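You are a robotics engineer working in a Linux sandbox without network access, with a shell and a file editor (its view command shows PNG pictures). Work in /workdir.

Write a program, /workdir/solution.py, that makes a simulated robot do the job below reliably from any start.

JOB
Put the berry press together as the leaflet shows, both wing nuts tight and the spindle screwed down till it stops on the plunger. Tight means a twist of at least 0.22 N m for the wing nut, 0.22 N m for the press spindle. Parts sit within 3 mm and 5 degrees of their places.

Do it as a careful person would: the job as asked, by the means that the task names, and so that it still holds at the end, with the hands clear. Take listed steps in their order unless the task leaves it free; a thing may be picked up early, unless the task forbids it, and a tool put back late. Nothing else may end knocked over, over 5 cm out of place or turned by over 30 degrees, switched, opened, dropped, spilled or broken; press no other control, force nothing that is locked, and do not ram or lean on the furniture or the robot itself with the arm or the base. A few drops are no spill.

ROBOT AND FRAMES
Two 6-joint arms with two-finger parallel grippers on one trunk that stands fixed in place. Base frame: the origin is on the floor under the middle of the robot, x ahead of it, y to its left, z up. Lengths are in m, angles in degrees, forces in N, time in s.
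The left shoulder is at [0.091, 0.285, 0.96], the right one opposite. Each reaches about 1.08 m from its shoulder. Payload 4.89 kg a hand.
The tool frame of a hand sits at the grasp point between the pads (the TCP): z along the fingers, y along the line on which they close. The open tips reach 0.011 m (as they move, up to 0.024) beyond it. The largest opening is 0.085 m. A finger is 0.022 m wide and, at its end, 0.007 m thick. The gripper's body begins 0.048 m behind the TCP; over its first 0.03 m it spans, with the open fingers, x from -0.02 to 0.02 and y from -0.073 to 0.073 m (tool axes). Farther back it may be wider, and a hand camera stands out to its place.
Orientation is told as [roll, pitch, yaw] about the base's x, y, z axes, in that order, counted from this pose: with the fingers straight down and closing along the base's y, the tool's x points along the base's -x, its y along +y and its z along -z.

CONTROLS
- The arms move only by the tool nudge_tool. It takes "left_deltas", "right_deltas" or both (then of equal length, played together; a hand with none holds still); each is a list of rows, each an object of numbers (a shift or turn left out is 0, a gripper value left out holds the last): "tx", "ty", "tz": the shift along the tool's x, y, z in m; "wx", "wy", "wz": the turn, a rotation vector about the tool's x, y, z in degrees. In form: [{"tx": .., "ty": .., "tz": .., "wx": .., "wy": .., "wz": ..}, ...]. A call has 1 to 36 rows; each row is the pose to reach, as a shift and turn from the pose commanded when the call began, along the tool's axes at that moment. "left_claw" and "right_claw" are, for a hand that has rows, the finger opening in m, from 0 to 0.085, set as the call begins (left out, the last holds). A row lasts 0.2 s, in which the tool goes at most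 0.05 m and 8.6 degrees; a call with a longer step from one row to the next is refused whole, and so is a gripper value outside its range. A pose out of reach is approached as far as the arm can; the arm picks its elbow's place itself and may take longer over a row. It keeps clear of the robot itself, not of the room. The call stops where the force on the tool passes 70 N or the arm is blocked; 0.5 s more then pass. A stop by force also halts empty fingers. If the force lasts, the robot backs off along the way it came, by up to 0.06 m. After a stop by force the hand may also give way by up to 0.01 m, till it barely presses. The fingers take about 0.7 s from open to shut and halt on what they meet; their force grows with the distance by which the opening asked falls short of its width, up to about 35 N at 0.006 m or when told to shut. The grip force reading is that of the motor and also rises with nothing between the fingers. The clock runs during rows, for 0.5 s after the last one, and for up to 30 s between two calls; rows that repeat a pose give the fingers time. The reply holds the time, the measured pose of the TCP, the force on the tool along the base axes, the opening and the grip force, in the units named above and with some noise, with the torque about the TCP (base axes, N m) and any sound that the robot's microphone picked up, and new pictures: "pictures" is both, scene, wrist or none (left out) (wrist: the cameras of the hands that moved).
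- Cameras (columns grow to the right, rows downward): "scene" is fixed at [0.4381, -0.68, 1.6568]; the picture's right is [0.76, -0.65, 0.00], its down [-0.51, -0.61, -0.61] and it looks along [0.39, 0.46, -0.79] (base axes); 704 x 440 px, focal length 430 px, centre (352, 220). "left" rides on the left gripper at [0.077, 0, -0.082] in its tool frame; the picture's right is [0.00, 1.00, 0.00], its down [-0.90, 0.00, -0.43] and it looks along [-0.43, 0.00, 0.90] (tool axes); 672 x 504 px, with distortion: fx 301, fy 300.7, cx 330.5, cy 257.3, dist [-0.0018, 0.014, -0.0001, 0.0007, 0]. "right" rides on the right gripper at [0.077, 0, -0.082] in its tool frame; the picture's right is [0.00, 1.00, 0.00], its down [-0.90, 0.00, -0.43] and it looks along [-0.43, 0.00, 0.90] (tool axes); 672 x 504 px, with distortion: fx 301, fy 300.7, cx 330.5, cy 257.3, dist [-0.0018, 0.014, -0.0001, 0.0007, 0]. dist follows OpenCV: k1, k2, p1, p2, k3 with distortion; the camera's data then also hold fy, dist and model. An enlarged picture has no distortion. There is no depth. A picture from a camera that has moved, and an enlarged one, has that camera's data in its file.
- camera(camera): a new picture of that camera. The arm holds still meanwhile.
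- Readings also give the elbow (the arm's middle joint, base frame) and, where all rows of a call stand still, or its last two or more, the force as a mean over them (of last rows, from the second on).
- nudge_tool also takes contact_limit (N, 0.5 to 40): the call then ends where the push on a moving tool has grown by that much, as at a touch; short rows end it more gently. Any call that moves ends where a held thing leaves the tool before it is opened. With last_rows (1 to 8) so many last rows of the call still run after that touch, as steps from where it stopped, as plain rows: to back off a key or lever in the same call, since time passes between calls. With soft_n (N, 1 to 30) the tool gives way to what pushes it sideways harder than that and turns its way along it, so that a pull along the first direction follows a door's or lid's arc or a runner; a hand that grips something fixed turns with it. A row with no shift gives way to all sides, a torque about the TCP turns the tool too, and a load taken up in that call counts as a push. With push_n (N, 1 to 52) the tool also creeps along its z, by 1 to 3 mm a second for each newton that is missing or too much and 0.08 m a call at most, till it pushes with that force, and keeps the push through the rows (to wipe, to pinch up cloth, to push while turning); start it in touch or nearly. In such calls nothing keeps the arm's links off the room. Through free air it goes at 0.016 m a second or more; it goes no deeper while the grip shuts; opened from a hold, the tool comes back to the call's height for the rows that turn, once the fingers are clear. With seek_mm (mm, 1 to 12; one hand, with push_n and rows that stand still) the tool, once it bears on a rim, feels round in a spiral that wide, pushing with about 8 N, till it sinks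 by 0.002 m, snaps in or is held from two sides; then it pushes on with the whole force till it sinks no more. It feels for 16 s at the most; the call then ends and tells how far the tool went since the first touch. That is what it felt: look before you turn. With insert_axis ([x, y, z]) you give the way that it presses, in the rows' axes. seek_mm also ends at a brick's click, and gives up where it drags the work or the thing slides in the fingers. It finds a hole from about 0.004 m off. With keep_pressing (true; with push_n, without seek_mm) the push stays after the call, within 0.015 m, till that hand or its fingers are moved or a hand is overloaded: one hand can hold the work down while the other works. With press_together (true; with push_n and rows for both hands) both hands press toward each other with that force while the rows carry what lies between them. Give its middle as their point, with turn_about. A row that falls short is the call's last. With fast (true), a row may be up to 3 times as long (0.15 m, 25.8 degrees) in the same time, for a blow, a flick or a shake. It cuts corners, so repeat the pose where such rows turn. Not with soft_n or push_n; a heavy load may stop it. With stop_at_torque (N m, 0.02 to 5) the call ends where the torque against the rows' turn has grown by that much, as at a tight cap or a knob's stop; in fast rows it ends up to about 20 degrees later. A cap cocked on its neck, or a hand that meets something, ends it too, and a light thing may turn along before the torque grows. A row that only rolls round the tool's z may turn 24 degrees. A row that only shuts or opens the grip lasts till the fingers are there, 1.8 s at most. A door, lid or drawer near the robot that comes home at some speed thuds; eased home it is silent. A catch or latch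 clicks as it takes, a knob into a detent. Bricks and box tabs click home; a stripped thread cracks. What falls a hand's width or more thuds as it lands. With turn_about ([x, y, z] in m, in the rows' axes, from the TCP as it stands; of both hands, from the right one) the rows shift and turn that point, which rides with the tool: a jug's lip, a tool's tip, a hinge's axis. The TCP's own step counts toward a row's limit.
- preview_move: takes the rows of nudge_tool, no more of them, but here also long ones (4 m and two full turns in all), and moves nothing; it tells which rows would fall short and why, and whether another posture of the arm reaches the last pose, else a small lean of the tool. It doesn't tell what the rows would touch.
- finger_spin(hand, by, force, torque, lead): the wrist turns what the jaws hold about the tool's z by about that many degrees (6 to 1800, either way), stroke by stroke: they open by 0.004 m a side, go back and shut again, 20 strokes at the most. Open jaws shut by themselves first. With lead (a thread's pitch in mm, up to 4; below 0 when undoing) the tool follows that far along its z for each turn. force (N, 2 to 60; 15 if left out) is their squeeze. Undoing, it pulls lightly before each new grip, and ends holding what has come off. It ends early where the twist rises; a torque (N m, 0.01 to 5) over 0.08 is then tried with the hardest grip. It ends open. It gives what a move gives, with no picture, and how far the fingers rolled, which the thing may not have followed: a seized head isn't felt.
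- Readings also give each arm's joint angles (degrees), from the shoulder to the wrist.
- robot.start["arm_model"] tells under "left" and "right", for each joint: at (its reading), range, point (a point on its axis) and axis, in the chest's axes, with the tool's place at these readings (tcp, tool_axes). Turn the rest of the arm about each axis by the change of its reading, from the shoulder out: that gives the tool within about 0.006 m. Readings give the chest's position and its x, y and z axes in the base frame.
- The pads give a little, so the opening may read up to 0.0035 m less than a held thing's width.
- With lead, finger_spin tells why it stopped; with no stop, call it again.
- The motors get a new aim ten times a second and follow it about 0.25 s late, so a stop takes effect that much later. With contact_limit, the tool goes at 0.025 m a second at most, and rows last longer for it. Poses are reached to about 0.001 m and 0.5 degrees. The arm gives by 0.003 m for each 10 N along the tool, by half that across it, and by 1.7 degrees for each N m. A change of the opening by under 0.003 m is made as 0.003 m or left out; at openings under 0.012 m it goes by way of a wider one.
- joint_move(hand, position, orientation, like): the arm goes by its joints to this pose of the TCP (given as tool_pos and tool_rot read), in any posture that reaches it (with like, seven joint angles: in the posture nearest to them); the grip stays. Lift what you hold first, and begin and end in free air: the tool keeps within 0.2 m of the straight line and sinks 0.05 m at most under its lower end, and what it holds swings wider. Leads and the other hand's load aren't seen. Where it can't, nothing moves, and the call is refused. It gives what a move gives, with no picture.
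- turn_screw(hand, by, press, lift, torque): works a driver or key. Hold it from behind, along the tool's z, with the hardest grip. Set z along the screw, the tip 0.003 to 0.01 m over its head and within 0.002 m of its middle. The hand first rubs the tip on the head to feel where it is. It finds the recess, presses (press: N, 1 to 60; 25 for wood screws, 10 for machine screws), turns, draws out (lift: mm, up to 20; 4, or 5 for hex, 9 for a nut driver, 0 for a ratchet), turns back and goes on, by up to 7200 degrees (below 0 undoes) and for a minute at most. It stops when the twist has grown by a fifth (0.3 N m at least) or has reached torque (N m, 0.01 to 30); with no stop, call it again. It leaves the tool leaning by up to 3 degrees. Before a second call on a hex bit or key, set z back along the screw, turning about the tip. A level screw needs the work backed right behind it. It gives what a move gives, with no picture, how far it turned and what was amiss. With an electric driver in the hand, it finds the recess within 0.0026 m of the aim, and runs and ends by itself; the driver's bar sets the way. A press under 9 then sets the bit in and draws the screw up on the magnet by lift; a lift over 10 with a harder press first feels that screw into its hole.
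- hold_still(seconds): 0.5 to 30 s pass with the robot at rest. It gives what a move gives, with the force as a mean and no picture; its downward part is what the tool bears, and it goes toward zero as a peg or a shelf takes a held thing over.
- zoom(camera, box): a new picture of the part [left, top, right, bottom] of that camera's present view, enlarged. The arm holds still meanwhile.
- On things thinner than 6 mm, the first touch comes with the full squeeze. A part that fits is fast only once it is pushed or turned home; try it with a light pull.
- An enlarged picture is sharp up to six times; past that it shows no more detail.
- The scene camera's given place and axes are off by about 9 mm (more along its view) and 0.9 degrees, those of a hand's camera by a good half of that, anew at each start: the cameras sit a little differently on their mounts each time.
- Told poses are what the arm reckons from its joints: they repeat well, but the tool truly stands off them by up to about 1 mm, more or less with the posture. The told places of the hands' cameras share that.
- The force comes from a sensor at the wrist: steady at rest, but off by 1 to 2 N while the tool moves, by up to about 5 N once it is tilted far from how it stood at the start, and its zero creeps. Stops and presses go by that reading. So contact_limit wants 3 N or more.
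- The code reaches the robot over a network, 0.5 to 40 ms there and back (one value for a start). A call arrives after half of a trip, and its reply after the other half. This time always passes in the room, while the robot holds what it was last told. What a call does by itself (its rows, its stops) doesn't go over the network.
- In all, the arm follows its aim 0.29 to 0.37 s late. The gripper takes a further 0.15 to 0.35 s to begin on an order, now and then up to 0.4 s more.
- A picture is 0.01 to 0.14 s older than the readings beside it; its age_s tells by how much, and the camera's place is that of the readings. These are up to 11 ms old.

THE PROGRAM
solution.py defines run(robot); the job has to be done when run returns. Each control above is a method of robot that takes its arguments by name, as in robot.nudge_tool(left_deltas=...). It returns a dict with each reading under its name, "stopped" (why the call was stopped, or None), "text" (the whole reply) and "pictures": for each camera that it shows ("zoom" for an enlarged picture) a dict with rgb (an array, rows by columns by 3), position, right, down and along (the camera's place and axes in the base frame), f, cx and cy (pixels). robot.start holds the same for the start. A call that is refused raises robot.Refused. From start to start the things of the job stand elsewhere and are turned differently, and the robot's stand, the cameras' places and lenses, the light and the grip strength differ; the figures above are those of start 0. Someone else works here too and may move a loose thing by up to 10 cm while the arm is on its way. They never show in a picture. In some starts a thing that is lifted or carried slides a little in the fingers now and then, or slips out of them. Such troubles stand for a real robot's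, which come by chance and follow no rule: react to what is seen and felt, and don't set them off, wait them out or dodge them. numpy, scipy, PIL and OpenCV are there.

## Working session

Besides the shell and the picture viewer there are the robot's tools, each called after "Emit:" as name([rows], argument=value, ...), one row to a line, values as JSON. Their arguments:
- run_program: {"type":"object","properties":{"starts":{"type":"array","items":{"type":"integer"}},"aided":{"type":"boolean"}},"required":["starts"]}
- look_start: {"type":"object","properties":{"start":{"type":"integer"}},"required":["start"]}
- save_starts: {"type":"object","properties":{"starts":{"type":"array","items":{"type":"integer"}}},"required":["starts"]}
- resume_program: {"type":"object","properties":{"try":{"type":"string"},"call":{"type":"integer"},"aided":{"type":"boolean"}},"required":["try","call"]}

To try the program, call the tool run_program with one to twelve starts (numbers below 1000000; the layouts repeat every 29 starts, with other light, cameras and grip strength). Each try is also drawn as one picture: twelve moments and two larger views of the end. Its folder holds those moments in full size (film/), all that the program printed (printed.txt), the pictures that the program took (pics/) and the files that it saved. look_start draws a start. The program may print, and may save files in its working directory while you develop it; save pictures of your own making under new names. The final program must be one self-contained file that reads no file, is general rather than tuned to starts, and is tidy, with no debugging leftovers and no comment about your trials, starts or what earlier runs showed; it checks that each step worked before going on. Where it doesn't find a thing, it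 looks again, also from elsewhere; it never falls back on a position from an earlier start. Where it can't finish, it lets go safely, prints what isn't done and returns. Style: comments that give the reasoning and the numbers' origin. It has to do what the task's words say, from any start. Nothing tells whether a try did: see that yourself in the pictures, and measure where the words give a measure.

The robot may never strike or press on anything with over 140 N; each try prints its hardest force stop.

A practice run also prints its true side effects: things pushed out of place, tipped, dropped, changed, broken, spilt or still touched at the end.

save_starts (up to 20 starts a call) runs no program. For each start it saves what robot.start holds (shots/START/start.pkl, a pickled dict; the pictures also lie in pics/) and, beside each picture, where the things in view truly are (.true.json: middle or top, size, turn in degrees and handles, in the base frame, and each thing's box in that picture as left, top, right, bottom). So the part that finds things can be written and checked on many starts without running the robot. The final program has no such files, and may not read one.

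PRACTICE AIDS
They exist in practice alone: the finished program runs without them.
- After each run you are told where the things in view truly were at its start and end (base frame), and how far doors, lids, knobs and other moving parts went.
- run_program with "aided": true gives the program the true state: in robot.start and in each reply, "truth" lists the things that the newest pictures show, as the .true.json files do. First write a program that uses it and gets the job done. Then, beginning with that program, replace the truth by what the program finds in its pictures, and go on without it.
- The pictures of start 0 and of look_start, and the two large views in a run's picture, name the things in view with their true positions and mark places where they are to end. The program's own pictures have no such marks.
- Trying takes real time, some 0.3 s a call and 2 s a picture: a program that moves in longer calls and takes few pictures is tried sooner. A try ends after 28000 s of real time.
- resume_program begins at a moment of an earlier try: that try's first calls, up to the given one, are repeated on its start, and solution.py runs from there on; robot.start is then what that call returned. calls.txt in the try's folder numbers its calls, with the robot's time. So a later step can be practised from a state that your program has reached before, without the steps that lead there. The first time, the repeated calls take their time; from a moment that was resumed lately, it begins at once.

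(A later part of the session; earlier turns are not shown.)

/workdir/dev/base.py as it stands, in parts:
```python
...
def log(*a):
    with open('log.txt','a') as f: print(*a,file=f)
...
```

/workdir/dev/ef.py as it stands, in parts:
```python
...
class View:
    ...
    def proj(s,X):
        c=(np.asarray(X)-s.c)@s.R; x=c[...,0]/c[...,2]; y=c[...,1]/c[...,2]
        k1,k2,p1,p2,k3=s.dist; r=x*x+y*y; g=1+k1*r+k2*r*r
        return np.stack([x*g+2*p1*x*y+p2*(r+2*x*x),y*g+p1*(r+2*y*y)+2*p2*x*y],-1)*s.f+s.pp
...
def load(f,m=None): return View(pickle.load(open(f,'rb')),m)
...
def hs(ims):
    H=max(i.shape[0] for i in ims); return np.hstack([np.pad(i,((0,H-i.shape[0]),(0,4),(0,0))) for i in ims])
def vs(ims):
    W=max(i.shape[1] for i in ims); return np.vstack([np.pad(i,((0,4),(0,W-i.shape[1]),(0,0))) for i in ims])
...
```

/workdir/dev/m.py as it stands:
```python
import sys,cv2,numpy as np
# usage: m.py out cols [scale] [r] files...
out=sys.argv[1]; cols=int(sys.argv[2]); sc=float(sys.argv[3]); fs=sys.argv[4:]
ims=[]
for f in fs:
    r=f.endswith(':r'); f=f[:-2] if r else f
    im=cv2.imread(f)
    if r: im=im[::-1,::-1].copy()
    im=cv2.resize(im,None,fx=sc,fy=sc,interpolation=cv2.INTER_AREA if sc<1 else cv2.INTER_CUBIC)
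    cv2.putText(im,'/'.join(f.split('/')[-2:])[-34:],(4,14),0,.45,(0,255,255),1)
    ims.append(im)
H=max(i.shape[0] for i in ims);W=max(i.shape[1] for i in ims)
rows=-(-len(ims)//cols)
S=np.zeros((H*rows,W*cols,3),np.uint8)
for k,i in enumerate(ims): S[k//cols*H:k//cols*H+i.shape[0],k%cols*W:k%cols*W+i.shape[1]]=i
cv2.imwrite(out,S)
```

View /workdir/v/a.png

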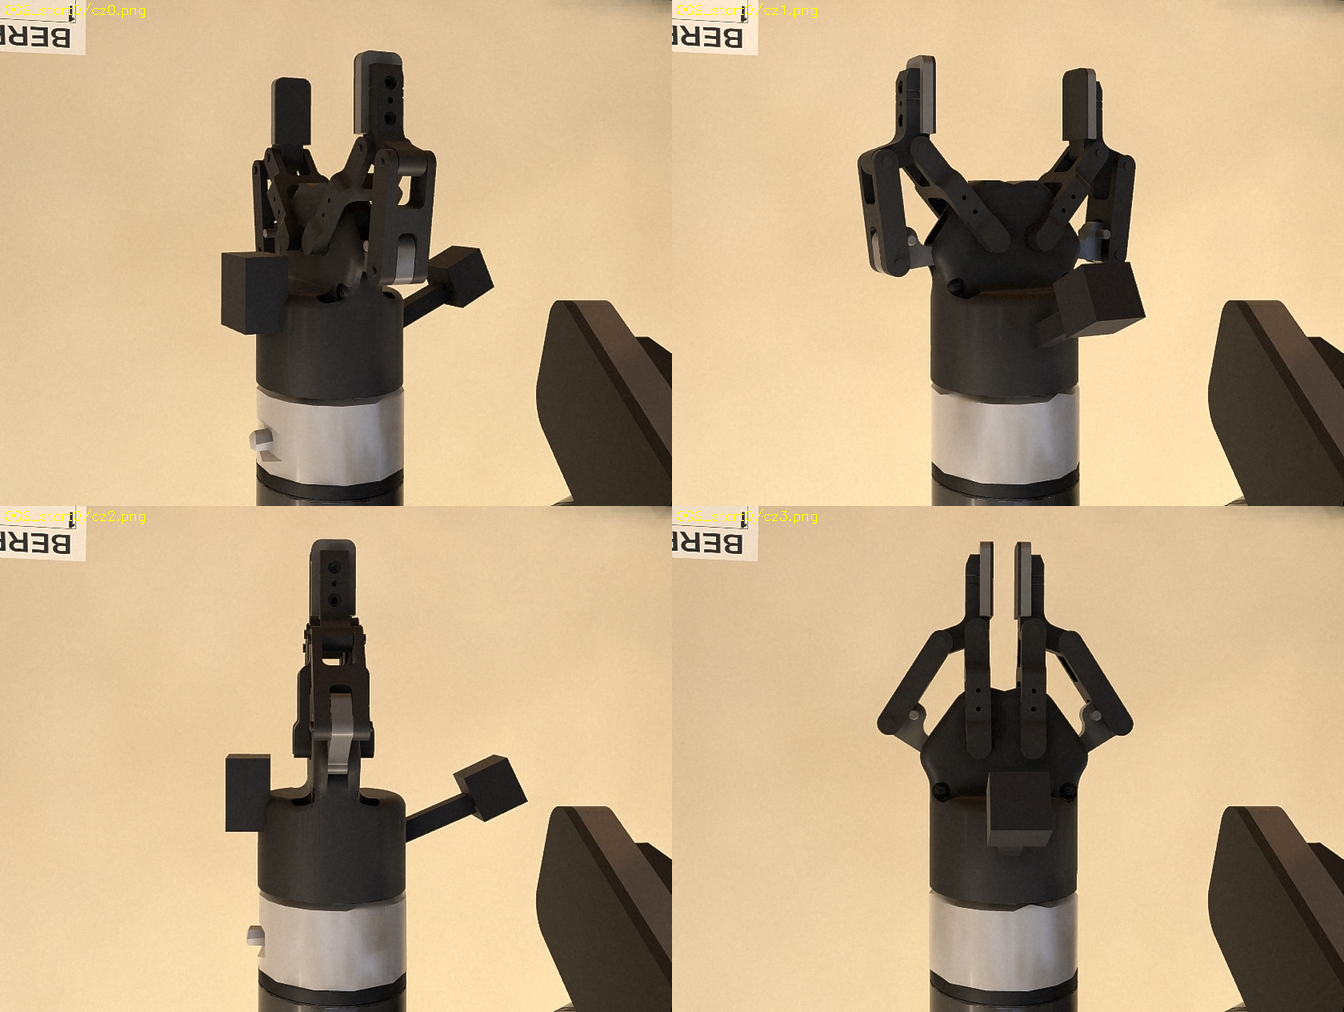

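View /workdir/start0/pics/000_scene.png

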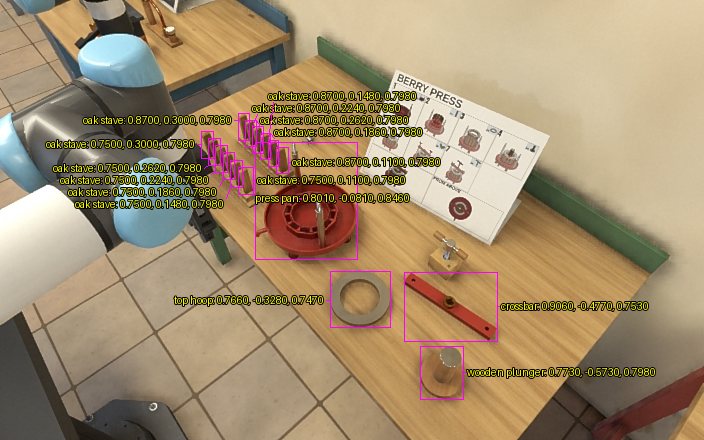

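```bash
cd /workdir; cat > dev/s1.py <<'E'
import sys; sys.path.insert(0,'dev')
from ef import *
ims=[]
for s in (0,6,12,13,19,23,24,26):
    row=[]
    for k in (1,2,5,6,9,12):
        v=load(f'runs/009_start{s}/s{k}.pkl'); row.append(cv2.resize(v.rgb[::-1,::-1,::-1],None,fx=.42,fy=.42,interpolation=cv2.INTER_AREA))
    ims.append(hs(row))
cv2.imwrite('v/a.png',vs(ims))
E
python dev/s1.py
```

```text
(no output)
```

View /workdir/v/a.png

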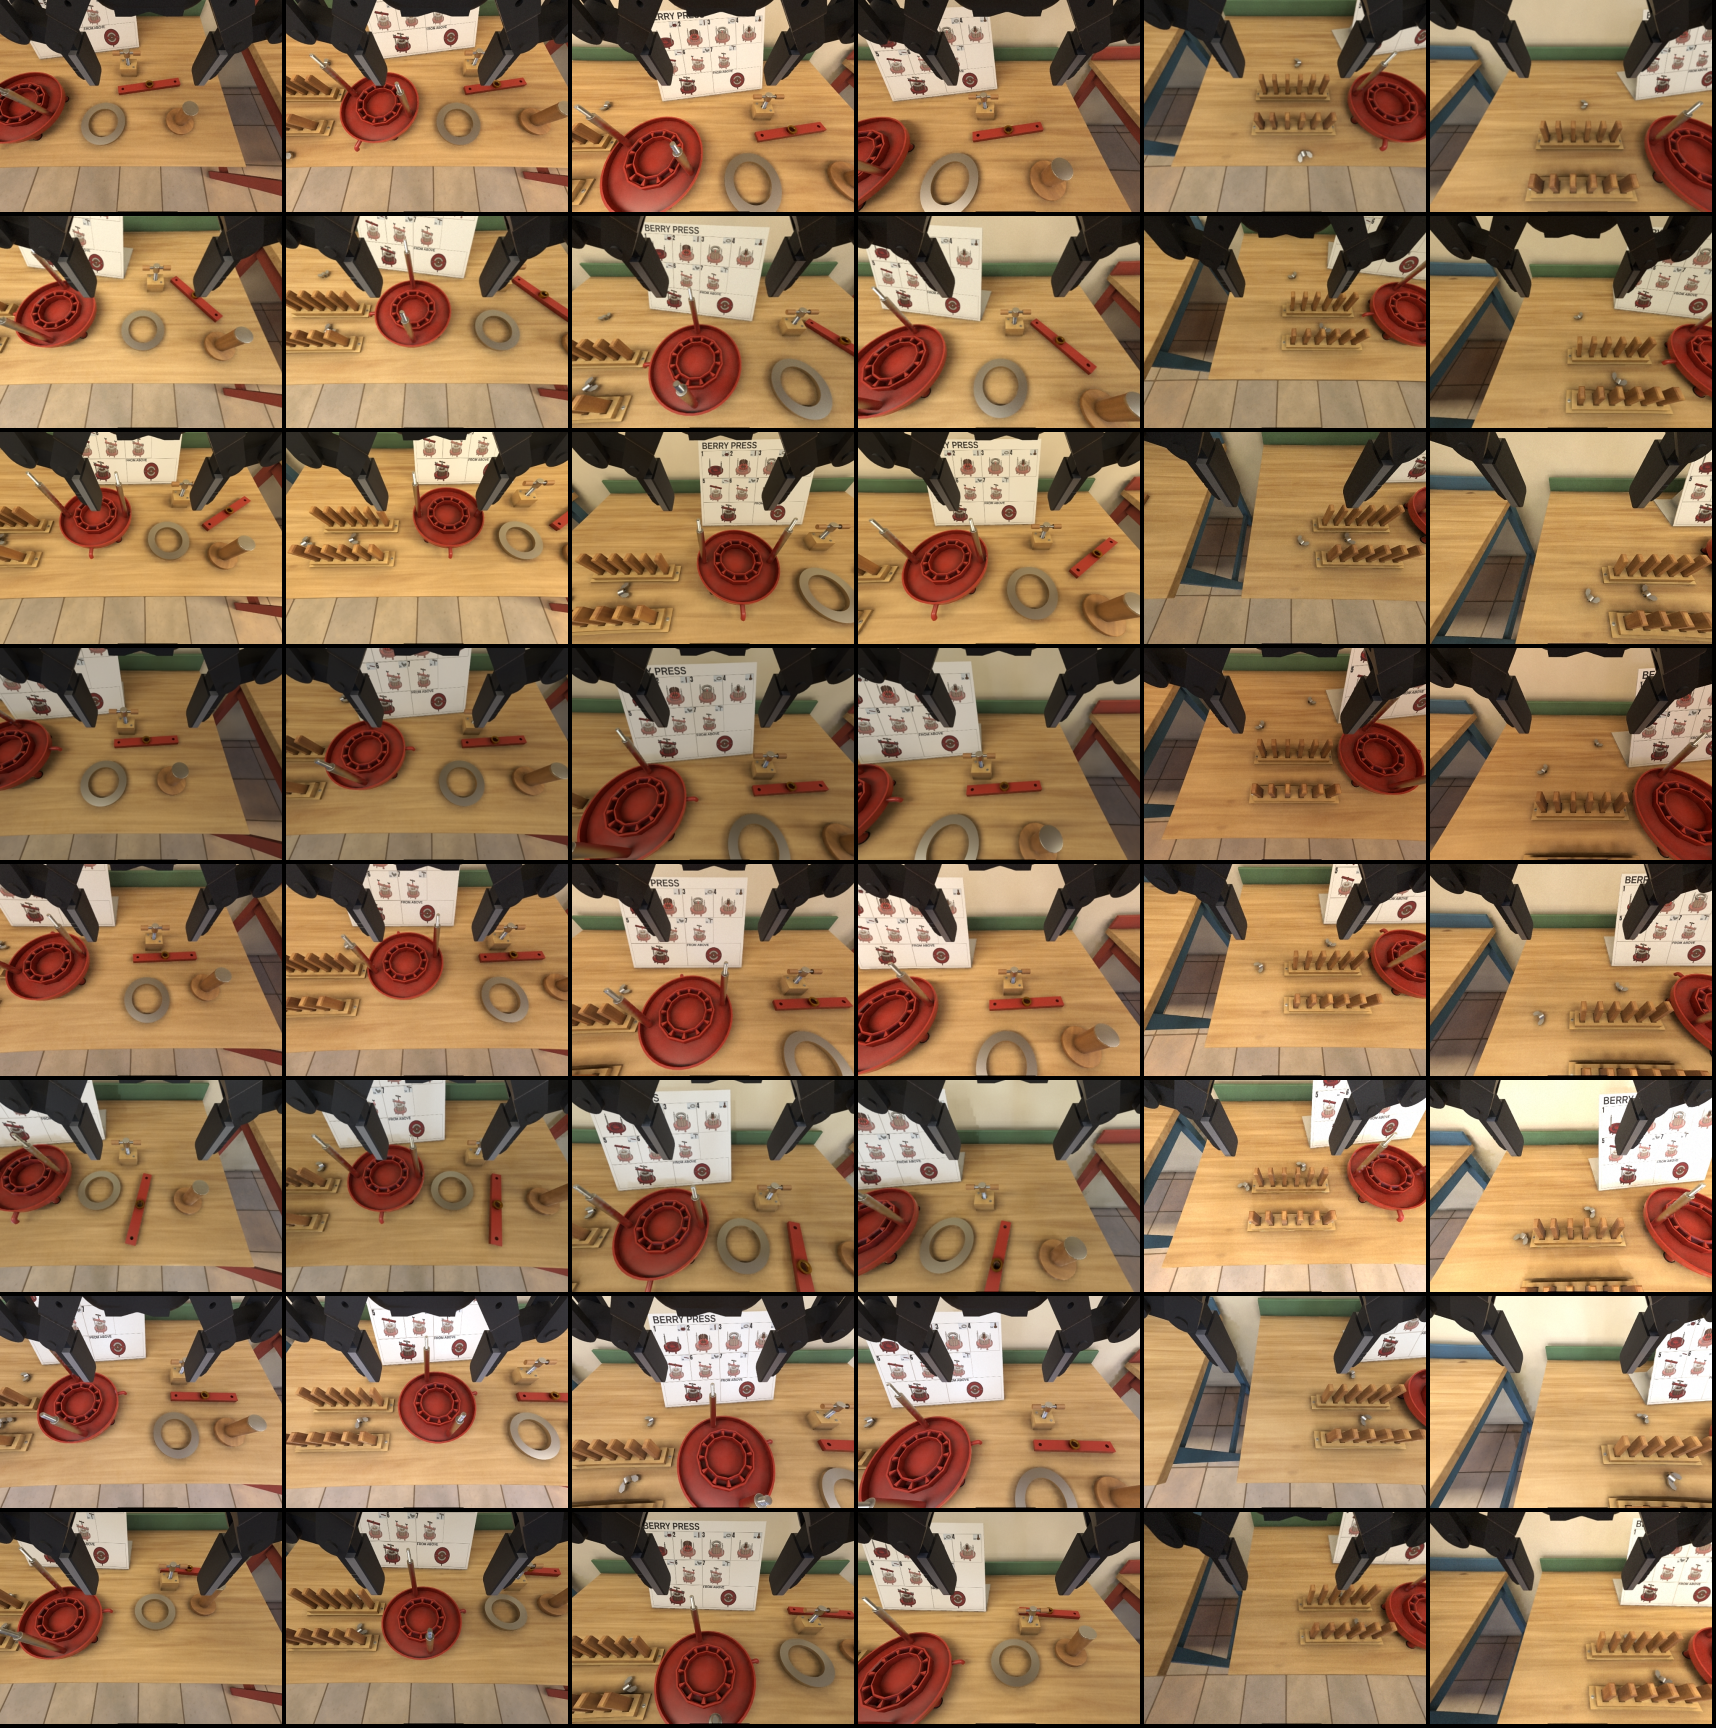

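```bash
cd /workdir; cat > dev/s2.py <<'E'
import sys; sys.path.insert(0,'dev')
from ef import *
def feat(v):
    L=np.log(cv2.GaussianBlur(v.rgb.astype('f4'),(0,0),.8)+6)
    F=np.stack([L[...,0]-L[...,1],L[...,1]-L[...,2],L[...,1]],-1)
    g=np.stack(np.meshgrid(np.arange(.66,1.05,.01),np.arange(-.75,.45,.01),[.74]),-1).reshape(-1,3)
    uv=v.proj(g); ok=(uv[:,0]>5)&(uv[:,0]<666)&(uv[:,1]>5)&(uv[:,1]<290)&(((g-v.c)@v.R)[:,2]>.05)
    u=uv[ok].astype(int); s=F[u[:,1],u[:,0]]
    s=s[s[:,0]<.6]
    m=np.median(s,0); return F-m,m
ims=[]
for s in (0,12,13,23,24):
    row=[]
    for k in (1,6,9,12):
        v=load(f'runs/009_start{s}/s{k}.pkl'); F,m=feat(v); print(s,k,m.round(2))
        im=np.clip(128+np.stack([-F[...,1]*400,F[...,2]*0,F[...,0]*400],-1),0,255).astype('u1')
        row.append(cv2.resize(im[::-1,::-1],None,fx=.62,fy=.62,interpolation=cv2.INTER_AREA))
    ims.append(hs(row))
cv2.imwrite('v/a.png',vs(ims))
E
python dev/s2.py
```

```text
0 1 [0.28 0.48 4.93]
0 6 [0.29 0.49 4.96]
0 9 [0.26 0.46 4.84]
0 12 [0.25 0.48 4.92]
12 1 [0.26 0.51 5.04]
12 6 [0.27 0.53 4.99]
12 9 [0.26 0.48 4.84]
12 12 [0.26 0.5  5.  ]
13 1 [0.26 0.49 4.76]
13 6 [0.26 0.49 4.81]
13 9 [0.35 0.54 4.69]
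13 12 [0.35 0.55 4.76]
23 1 [0.23 0.44 4.89]
23 6 [0.23 0.44 4.89]
23 9 [0.27 0.45 5.12]
23 12 [0.27 0.47 5.16]
24 1 [0.24 0.37 4.95]
24 6 [0.24 0.38 5.05]
24 9 [0.22 0.39 4.94]
24 12 [0.23 0.4  5.16]
```

View /workdir/v/a.png

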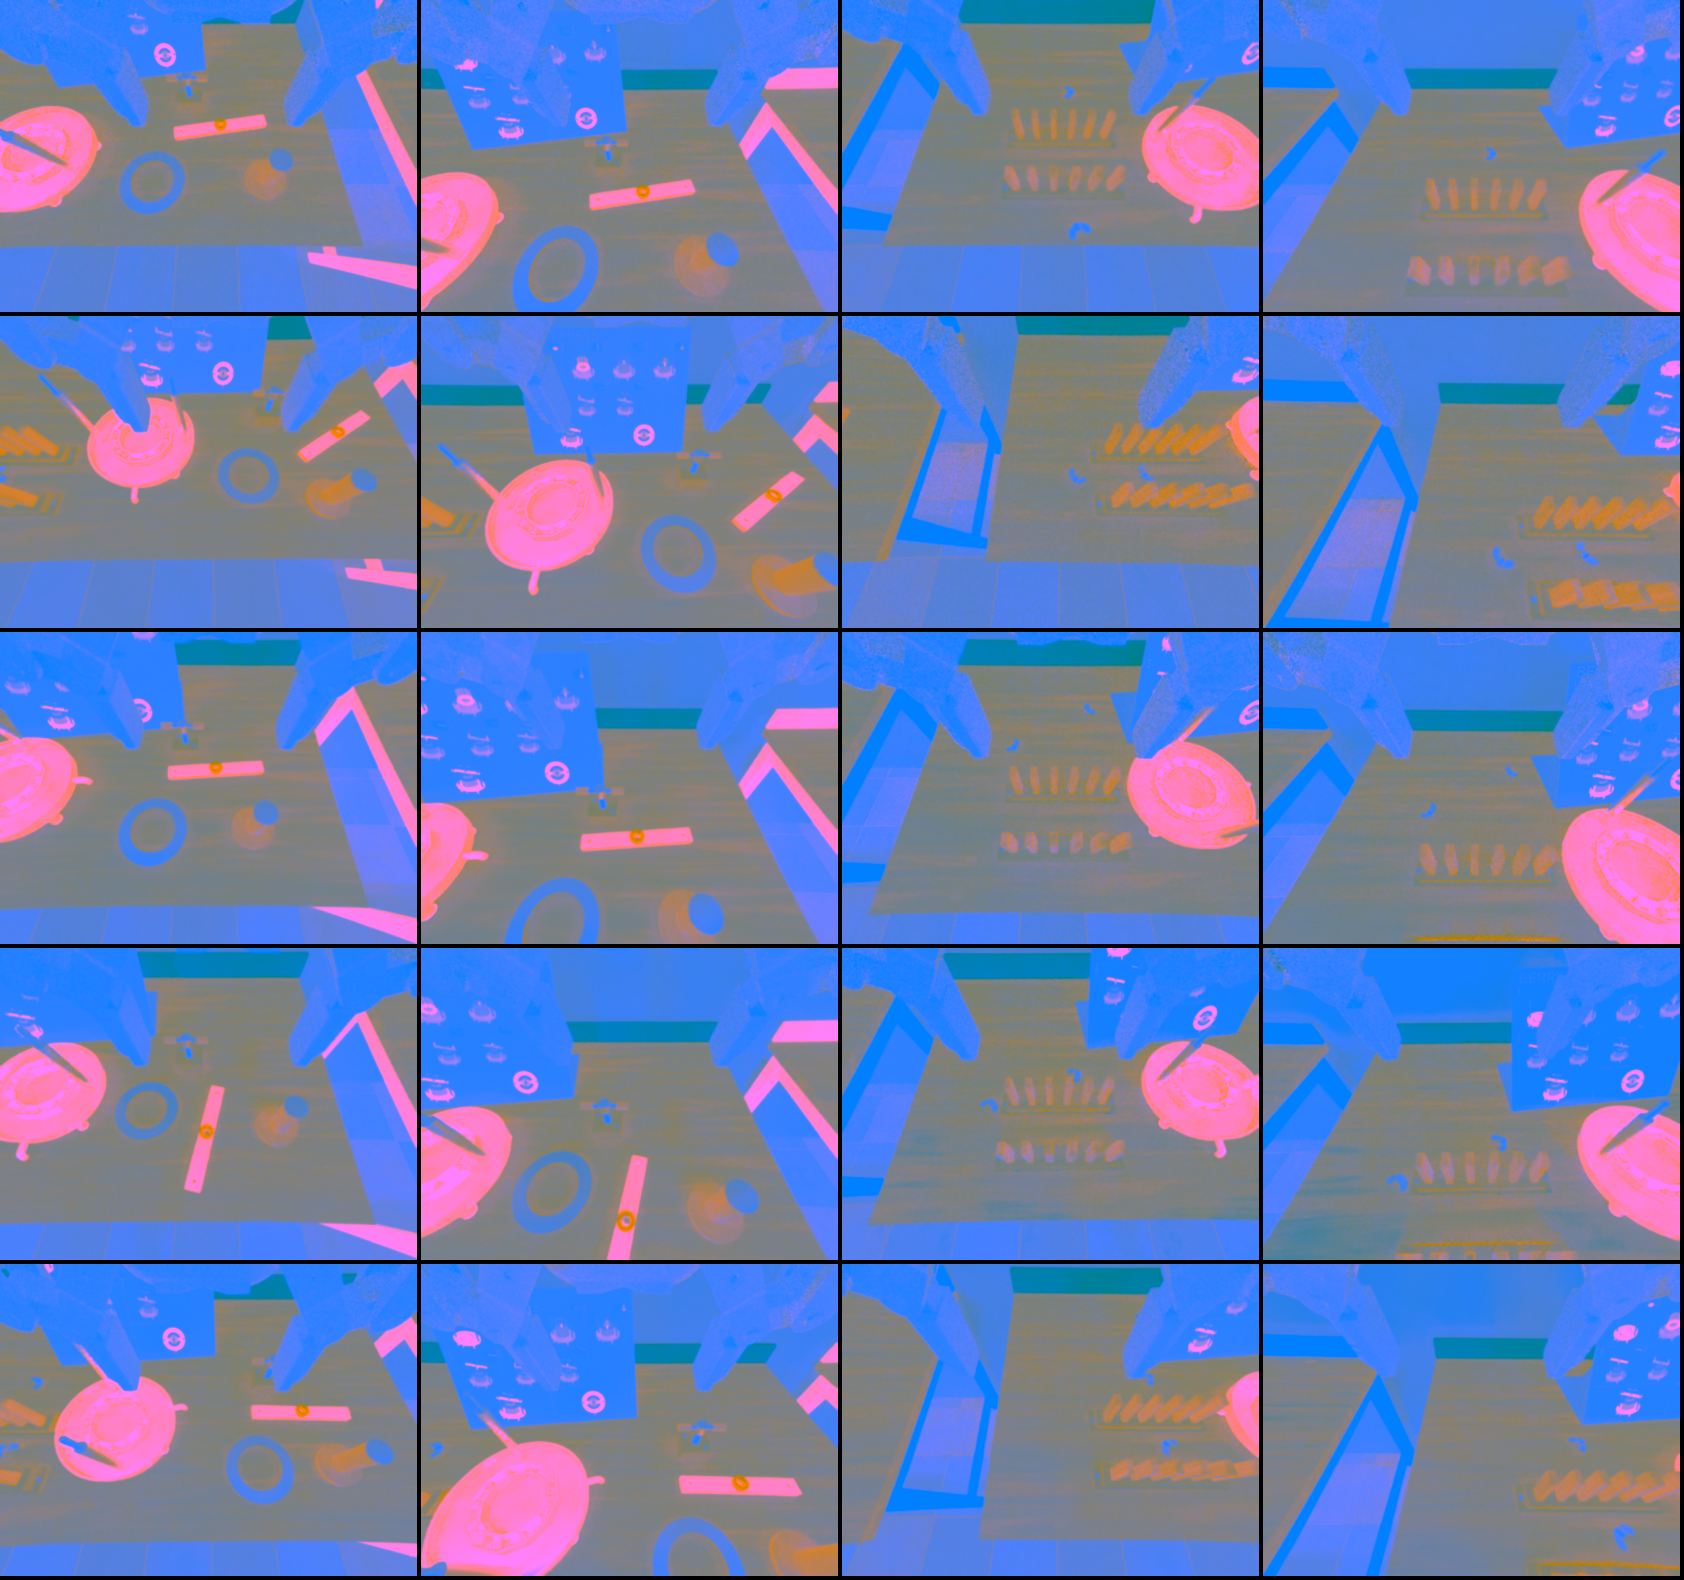

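```bash
cd /workdir; cat > dev/lay.py <<'E'
import json,glob,numpy as np
def lay(s):
    T={}
    for f in glob.glob(f'shots/{s}/pics/*.true.json'):
        for t in json.load(open(f))['things']: T[(t['name'],tuple(t['centre']))]=t
    return list(T.values())
if __name__=='__main__':
  for s in range(29):
    T=lay(s); o=f'{s:2d}'
    st=np.array([t['centre'] for t in T if 'stave' in t['name']]); o+=' rack %.2f %.2f'%(st[:,0].min(),st[:,1].max())
    for n in('pan','hoop','plunger','crossbar','nut'):
        for t in T:
            if n in t['name']:
                c=np.array(t['centre'][:2]); a=np.radians(t['yaw'])
                if n=='pan': c=c+.0145*np.array([-np.sin(a),np.cos(a)])
                o+=' | %s %.2f %.2f %4d'%(n[:3],*c,t['yaw'])+(' d%.2f'%np.hypot(c[0]-.06,c[1]+.42) if n in('pan','crossbar') else '')
    print(o)
E
python dev/lay.py
```

```text
 0 rack 0.75 0.30 | pan 0.81 -0.09 -111 d0.83 | hoo 0.77 -0.33  -89 | plu 0.77 -0.57 -154 | cro 0.91 -0.48  100 d0.85
 1 rack 0.70 0.25 | pan 0.86 -0.16  -84 d0.84 | hoo 0.73 -0.40  -85 | plu 0.66 -0.55  -54 | cro 0.88 -0.61   32 d0.84
 2 rack 0.70 0.20 | pan 0.84 -0.20  -90 d0.81 | hoo 0.68 -0.43 -127 | plu 0.74 -0.59  172 | cro 0.85 -0.58   85 d0.81
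 3 rack 0.70 0.20 | pan 0.78 -0.17  -74 d0.76 | hoo 0.72 -0.45  -74 | plu 0.70 -0.62 -144 | cro 0.86 -0.55  -88 d0.81
 4 rack 0.70 0.30 | pan 0.73 -0.10   -8 d0.75 | hoo 0.68 -0.37 -110 | plu 0.72 -0.59    3 | cro 0.84 -0.46  -78 d0.79
 5 rack 0.75 0.15 | pan 0.84 -0.28   95 d0.79 | hoo 0.73 -0.49    0 | plu 0.72 -0.65 -105 | cro 0.87 -0.63   74 d0.84
 6 rack 0.75 0.20 | pan 0.85 -0.19 -177 d0.82 | hoo 0.80 -0.45   22 | plu 0.74 -0.69   27 | cro 0.93 -0.64 -143 d0.89
 7 rack 0.75 0.20 | pan 0.88 -0.16  -15 d0.86 | hoo 0.73 -0.46   91 | plu 0.76 -0.74  -76 | cro 0.87 -0.62  102 d0.84
 8 rack 0.70 0.25 | pan 0.84 -0.15  -90 d0.82 | hoo 0.69 -0.39 -100 | plu 0.72 -0.55   56 | cro 0.85 -0.44  -92 d0.79
 9 rack 0.70 0.30 | pan 0.84 -0.10  -90 d0.84 | hoo 0.73 -0.42  140 | plu 0.79 -0.62 -117 | cro 0.86 -0.39  -86 d0.80
10 rack 0.70 0.20 | pan 0.79 -0.16   19 d0.78 | hoo 0.72 -0.44  -87 | plu 0.73 -0.62   -4 | cro 0.85 -0.48 -100 d0.79
11 rack 0.75 0.25 | pan 0.91 -0.13  -90 d0.90 | hoo 0.88 -0.36   -3 | plu 0.72 -0.44  -75 | cro 0.80 -0.62  118 d0.77
12 rack 0.75 0.10 | pan 0.89 -0.30  -90 d0.84 | hoo 0.81 -0.54 -173 | plu 0.76 -0.71  152 | cro 0.92 -0.77  -57 d0.93
13 rack 0.70 0.30 | pan 0.81 -0.05    6 d0.84 | hoo 0.73 -0.34 -102 | plu 0.73 -0.55 -153 | cro 0.87 -0.47   94 d0.81
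14 rack 0.70 0.20 | pan 0.84 -0.20  -90 d0.81 | hoo 0.68 -0.47    3 | plu 0.68 -0.68  154 | cro 0.82 -0.48 -104 d0.76
15 rack 0.70 0.25 | pan 0.84 -0.11   18 d0.84 | hoo 0.71 -0.38  -89 | plu 0.73 -0.54   77 | cro 0.83 -0.44  -90 d0.77
16 rack 0.75 0.30 | pan 0.89 -0.10  -90 d0.89 | hoo 0.78 -0.39  -73 | plu 0.78 -0.63 -135 | cro 0.92 -0.43  -84 d0.86
17 rack 0.70 0.10 | pan 0.86 -0.26   -9 d0.82 | hoo 0.70 -0.53  -97 | plu 0.72 -0.67    2 | cro 0.86 -0.65  -77 d0.83
18 rack 0.70 0.20 | pan 0.80 -0.21 -178 d0.77 | hoo 0.72 -0.44  -83 | plu 0.73 -0.61  -32 | cro 0.85 -0.55 -102 d0.81
19 rack 0.70 0.20 | pan 0.83 -0.17  107 d0.81 | hoo 0.72 -0.47  -72 | plu 0.76 -0.66  -27 | cro 0.87 -0.54  -88 d0.82
20 rack 0.75 0.10 | pan 0.79 -0.28   70 d0.74 | hoo 0.74 -0.55  -97 | plu 0.76 -0.80  -34 | cro 0.90 -0.63 -103 d0.87
21 rack 0.75 0.20 | pan 0.82 -0.17  -19 d0.81 | hoo 0.77 -0.47  -90 | plu 0.72 -0.65 -136 | cro 0.90 -0.51  -82 d0.84
22 rack 0.70 0.20 | pan 0.73 -0.17  107 d0.72 | hoo 0.71 -0.42  -97 | plu 0.72 -0.66   34 | cro 0.84 -0.52 -101 d0.78
23 rack 0.70 0.30 | pan 0.84 -0.10  -90 d0.84 | hoo 0.81 -0.31   89 | plu 0.77 -0.59 -105 | cro 0.75 -0.44  -13 d0.69
24 rack 0.70 0.10 | pan 0.81 -0.27   18 d0.76 | hoo 0.72 -0.56   78 | plu 0.73 -0.73  164 | cro 0.85 -0.68  -91 d0.83
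25 rack 0.75 0.25 | pan 0.89 -0.15  -90 d0.87 | hoo 0.74 -0.37  -88 | plu 0.74 -0.55  -16 | cro 0.89 -0.49  -93 d0.83
26 rack 0.75 0.15 | pan 0.81 -0.21   15 d0.78 | hoo 0.86 -0.49 -100 | plu 0.89 -0.67  -98 | cro 1.05 -0.64  -96 d1.01
27 rack 0.70 0.20 | pan 0.84 -0.20  -90 d0.81 | hoo 0.70 -0.45   86 | plu 0.73 -0.59 -109 | cro 0.84 -0.67  -87 d0.82
28 rack 0.70 0.25 | pan 0.76 -0.15   89 d0.75 | hoo 0.69 -0.41  104 | plu 0.72 -0.59  113 | cro 0.86 -0.46  -95 d0.80
```

```bash
cd /workdir; python - <<'E'
import pickle,numpy as np
s=pickle.load(open('shots/0/start.pkl','rb'))
print([k for k in s])
for h in('left','right'):
    m=s['arm_model'][h]; print(h,type(m)); 
    print(m)
print({tuple(pickle.load(open(f'shots/{i}/start.pkl','rb'))['chest position']) for i in range(29)})
P=np.array([pickle.load(open(f'shots/{i}/start.pkl','rb'))['left_tool_pos']+pickle.load(open(f'shots/{i}/start.pkl','rb'))['right_tool_pos'] for i in range(29)]); print(P.min(0),P.max(0))
E
```

```text
['stopped', 'text', 't', 'left_tool_pos', 'left_tool_rot', 'left_ft_force', 'left_wrist_torque', 'left_width', 'left_gripper_force', 'left_joint angles', 'left_elbow', 'right_tool_pos', 'right_tool_rot', 'right_ft_force', 'right_wrist_torque', 'right_width', 'right_gripper_force', 'right_joint angles', 'right_elbow', 'chest position', 'chest axes', 'pictures', 'arm_model']
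left <class 'dict'>
{'at': [-12.85, 16.06, 0.0, 89.7, 105.8, 90.0, -12.86], 'range': [[-170.0, 170.0], [-95.0, 112.0], [0.0, 0.0], [2.0, 164.0], [-66.0, 273.0], [-170.0, 170.0], [-175.0, 175.0]], 'point': [[0.06, 0.42, 0.0], [0.0907, 0.2855, 0.0], [0.0907, 0.2855, 0.0], [0.1762, 0.4393, 0.4084], [0.544, 0.5232, 0.302], [0.5722, 0.3994, 0.302], [0.6698, 0.4216, 0.2021]], 'axis': [[0.0, 0.0, -1.0], [-0.2223, 0.975, 0.0], [0.0, 0.0, 0.0], [-0.2223, 0.975, 0.0], [0.2223, -0.975, 0.0], [0.975, 0.2223, 0.0008], [-0.0008, -0.0001, 1.0]], 'slides': [False, False, False, False, False, False, False], 'tcp': [0.6699, 0.4216, 0.06], 'tool_axes': [[-1.0, 0.0002, -0.0008], [0.0002, 1.0, 0.0001], [0.0008, 0.0001, -1.0]]}
right <class 'dict'>
{'at': [12.78, 3.4, 0.0, 92.87, 96.24, 89.93, 12.77], 'range': [[-170.0, 170.0], [-95.0, 112.0], [0.0, 0.0], [2.0, 164.0], [-66.0, 273.0], [-170.0, 170.0], [-175.0, 175.0]], 'point': [[0.06, -0.42, 0.0], [0.0295, -0.2854, 0.0], [0.0295, -0.2854, 0.0], [0.083, -0.4076, 0.4242], [0.463, -0.3214, 0.3815], [0.4349, -0.1975, 0.3815], [0.5324, -0.1753, 0.2814]], 'axis': [[0.0, 0.0, 1.0], [-0.2213, 0.9752, 0.0], [0.0, 0.0, 0.0], [-0.2213, 0.9752, 0.0], [0.2213, -0.9752, 0.0], [-0.9752, -0.2213, 0.0005], [-0.0008, 0.001, -1.0]], 'slides': [False, False, False, False, False, False, False], 'tcp': [0.5323, -0.1752, 0.1394], 'tool_axes': [[-1.0, -0.0002, 0.0008], [-0.0002, 1.0, 0.001], [-0.0008, 0.001, -1.0]]}
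{(-0.0001, 0.0, 0.9599), (0.0001, 0.0001, 0.96), (-0.0, -0.0001, 0.96), (0.0001, -0.0001, 0.9598), (-0.0, 0.0002, 0.9601), (0.0001, -0.0, 0.9601), (-0.0, 0.0, 0.9599), (0.0002, -0.0002, 0.9598), (0.0, -0.0002, 0.9601), (0.0, -0.0, 0.9598), (0.0, -0.0003, 0.9601), (0.0002, -0.0, 0.9599), (-0.0001, 0.0001, 0.9601), (-0.0, 0.0001, 0.96), (-0.0002, 0.0001, 0.9599), (-0.0001, 0.0001, 0.96), (0.0001, -0.0001, 0.96), (0.0, 0.0, 0.9601), (0.0002, -0.0001, 0.9598), (0.0002, 0.0, 0.9602), (0.0001, 0.0001, 0.9601), (0.0001, -0.0001, 0.9599), (-0.0001, -0.0001, 0.9601), (-0.0, 0.0001, 0.9598)}
[ 0.51    0.1352  1.0201  0.4788 -0.4541  1.0222] [ 0.6699  0.4217  1.1277  0.6728 -0.0926  1.1276]
```

```bash
cd /workdir; ls runs/006_start4/*.png runs/007_start4/*.png runs/008_start11/*.png | xargs -n1 basename | tr '\n' ' '
```

```text
bar0.png bar1.png bar2.png barz0.png barz1.png barz2.png film.png hoop0.png hoop1.png hoop2.png hoopz0.png hoopz1.png hoopz2.png p0.png p1.png p10.png p11.png p12.png p2.png p3.png p4.png p5.png p6.png p7.png p8.png p9.png pl0.png pl1.png pl2.png plz0.png plz1.png plz2.png post0.png post1.png pz0.png pz1.png pz10.png pz11.png pz12.png pz2.png pz3.png pz4.png pz5.png pz6.png pz7.png pz8.png pz9.png ring.png side0.png sp0.png sp1.png sp2.png spz0.png spz1.png spz2.png film.png gx_12.png gx_open.png gy_12.png gy_30.png gy_open.png gyz_30.png l12.png n0.png n1.png n2.png nz0.png nz1.png nz2.png over.png pz0.png pz1.png pz2.png pz3.png pz4.png pz5.png r0.png r1.png r2.png rz0.png rz1.png rz2.png x.png a0.png a1.png film.png h0.png h1.png h2.png h3.png h4.png h5.png s0.png 
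```

```bash
cd /workdir; A=runs/006_start4; B=runs/007_start4; python dev/m.py v/a.png 4 .66 $A/hoopz{0,1}.png $A/barz{0,1}.png $A/plz{0,1}.png $A/spz{0,1}.png $B/nz{0,1}.png $B/rz{0,1}.png $A/spz2.png $B/nz2.png $B/rz2.png $A/post0.png
```

```text
(no output)
```

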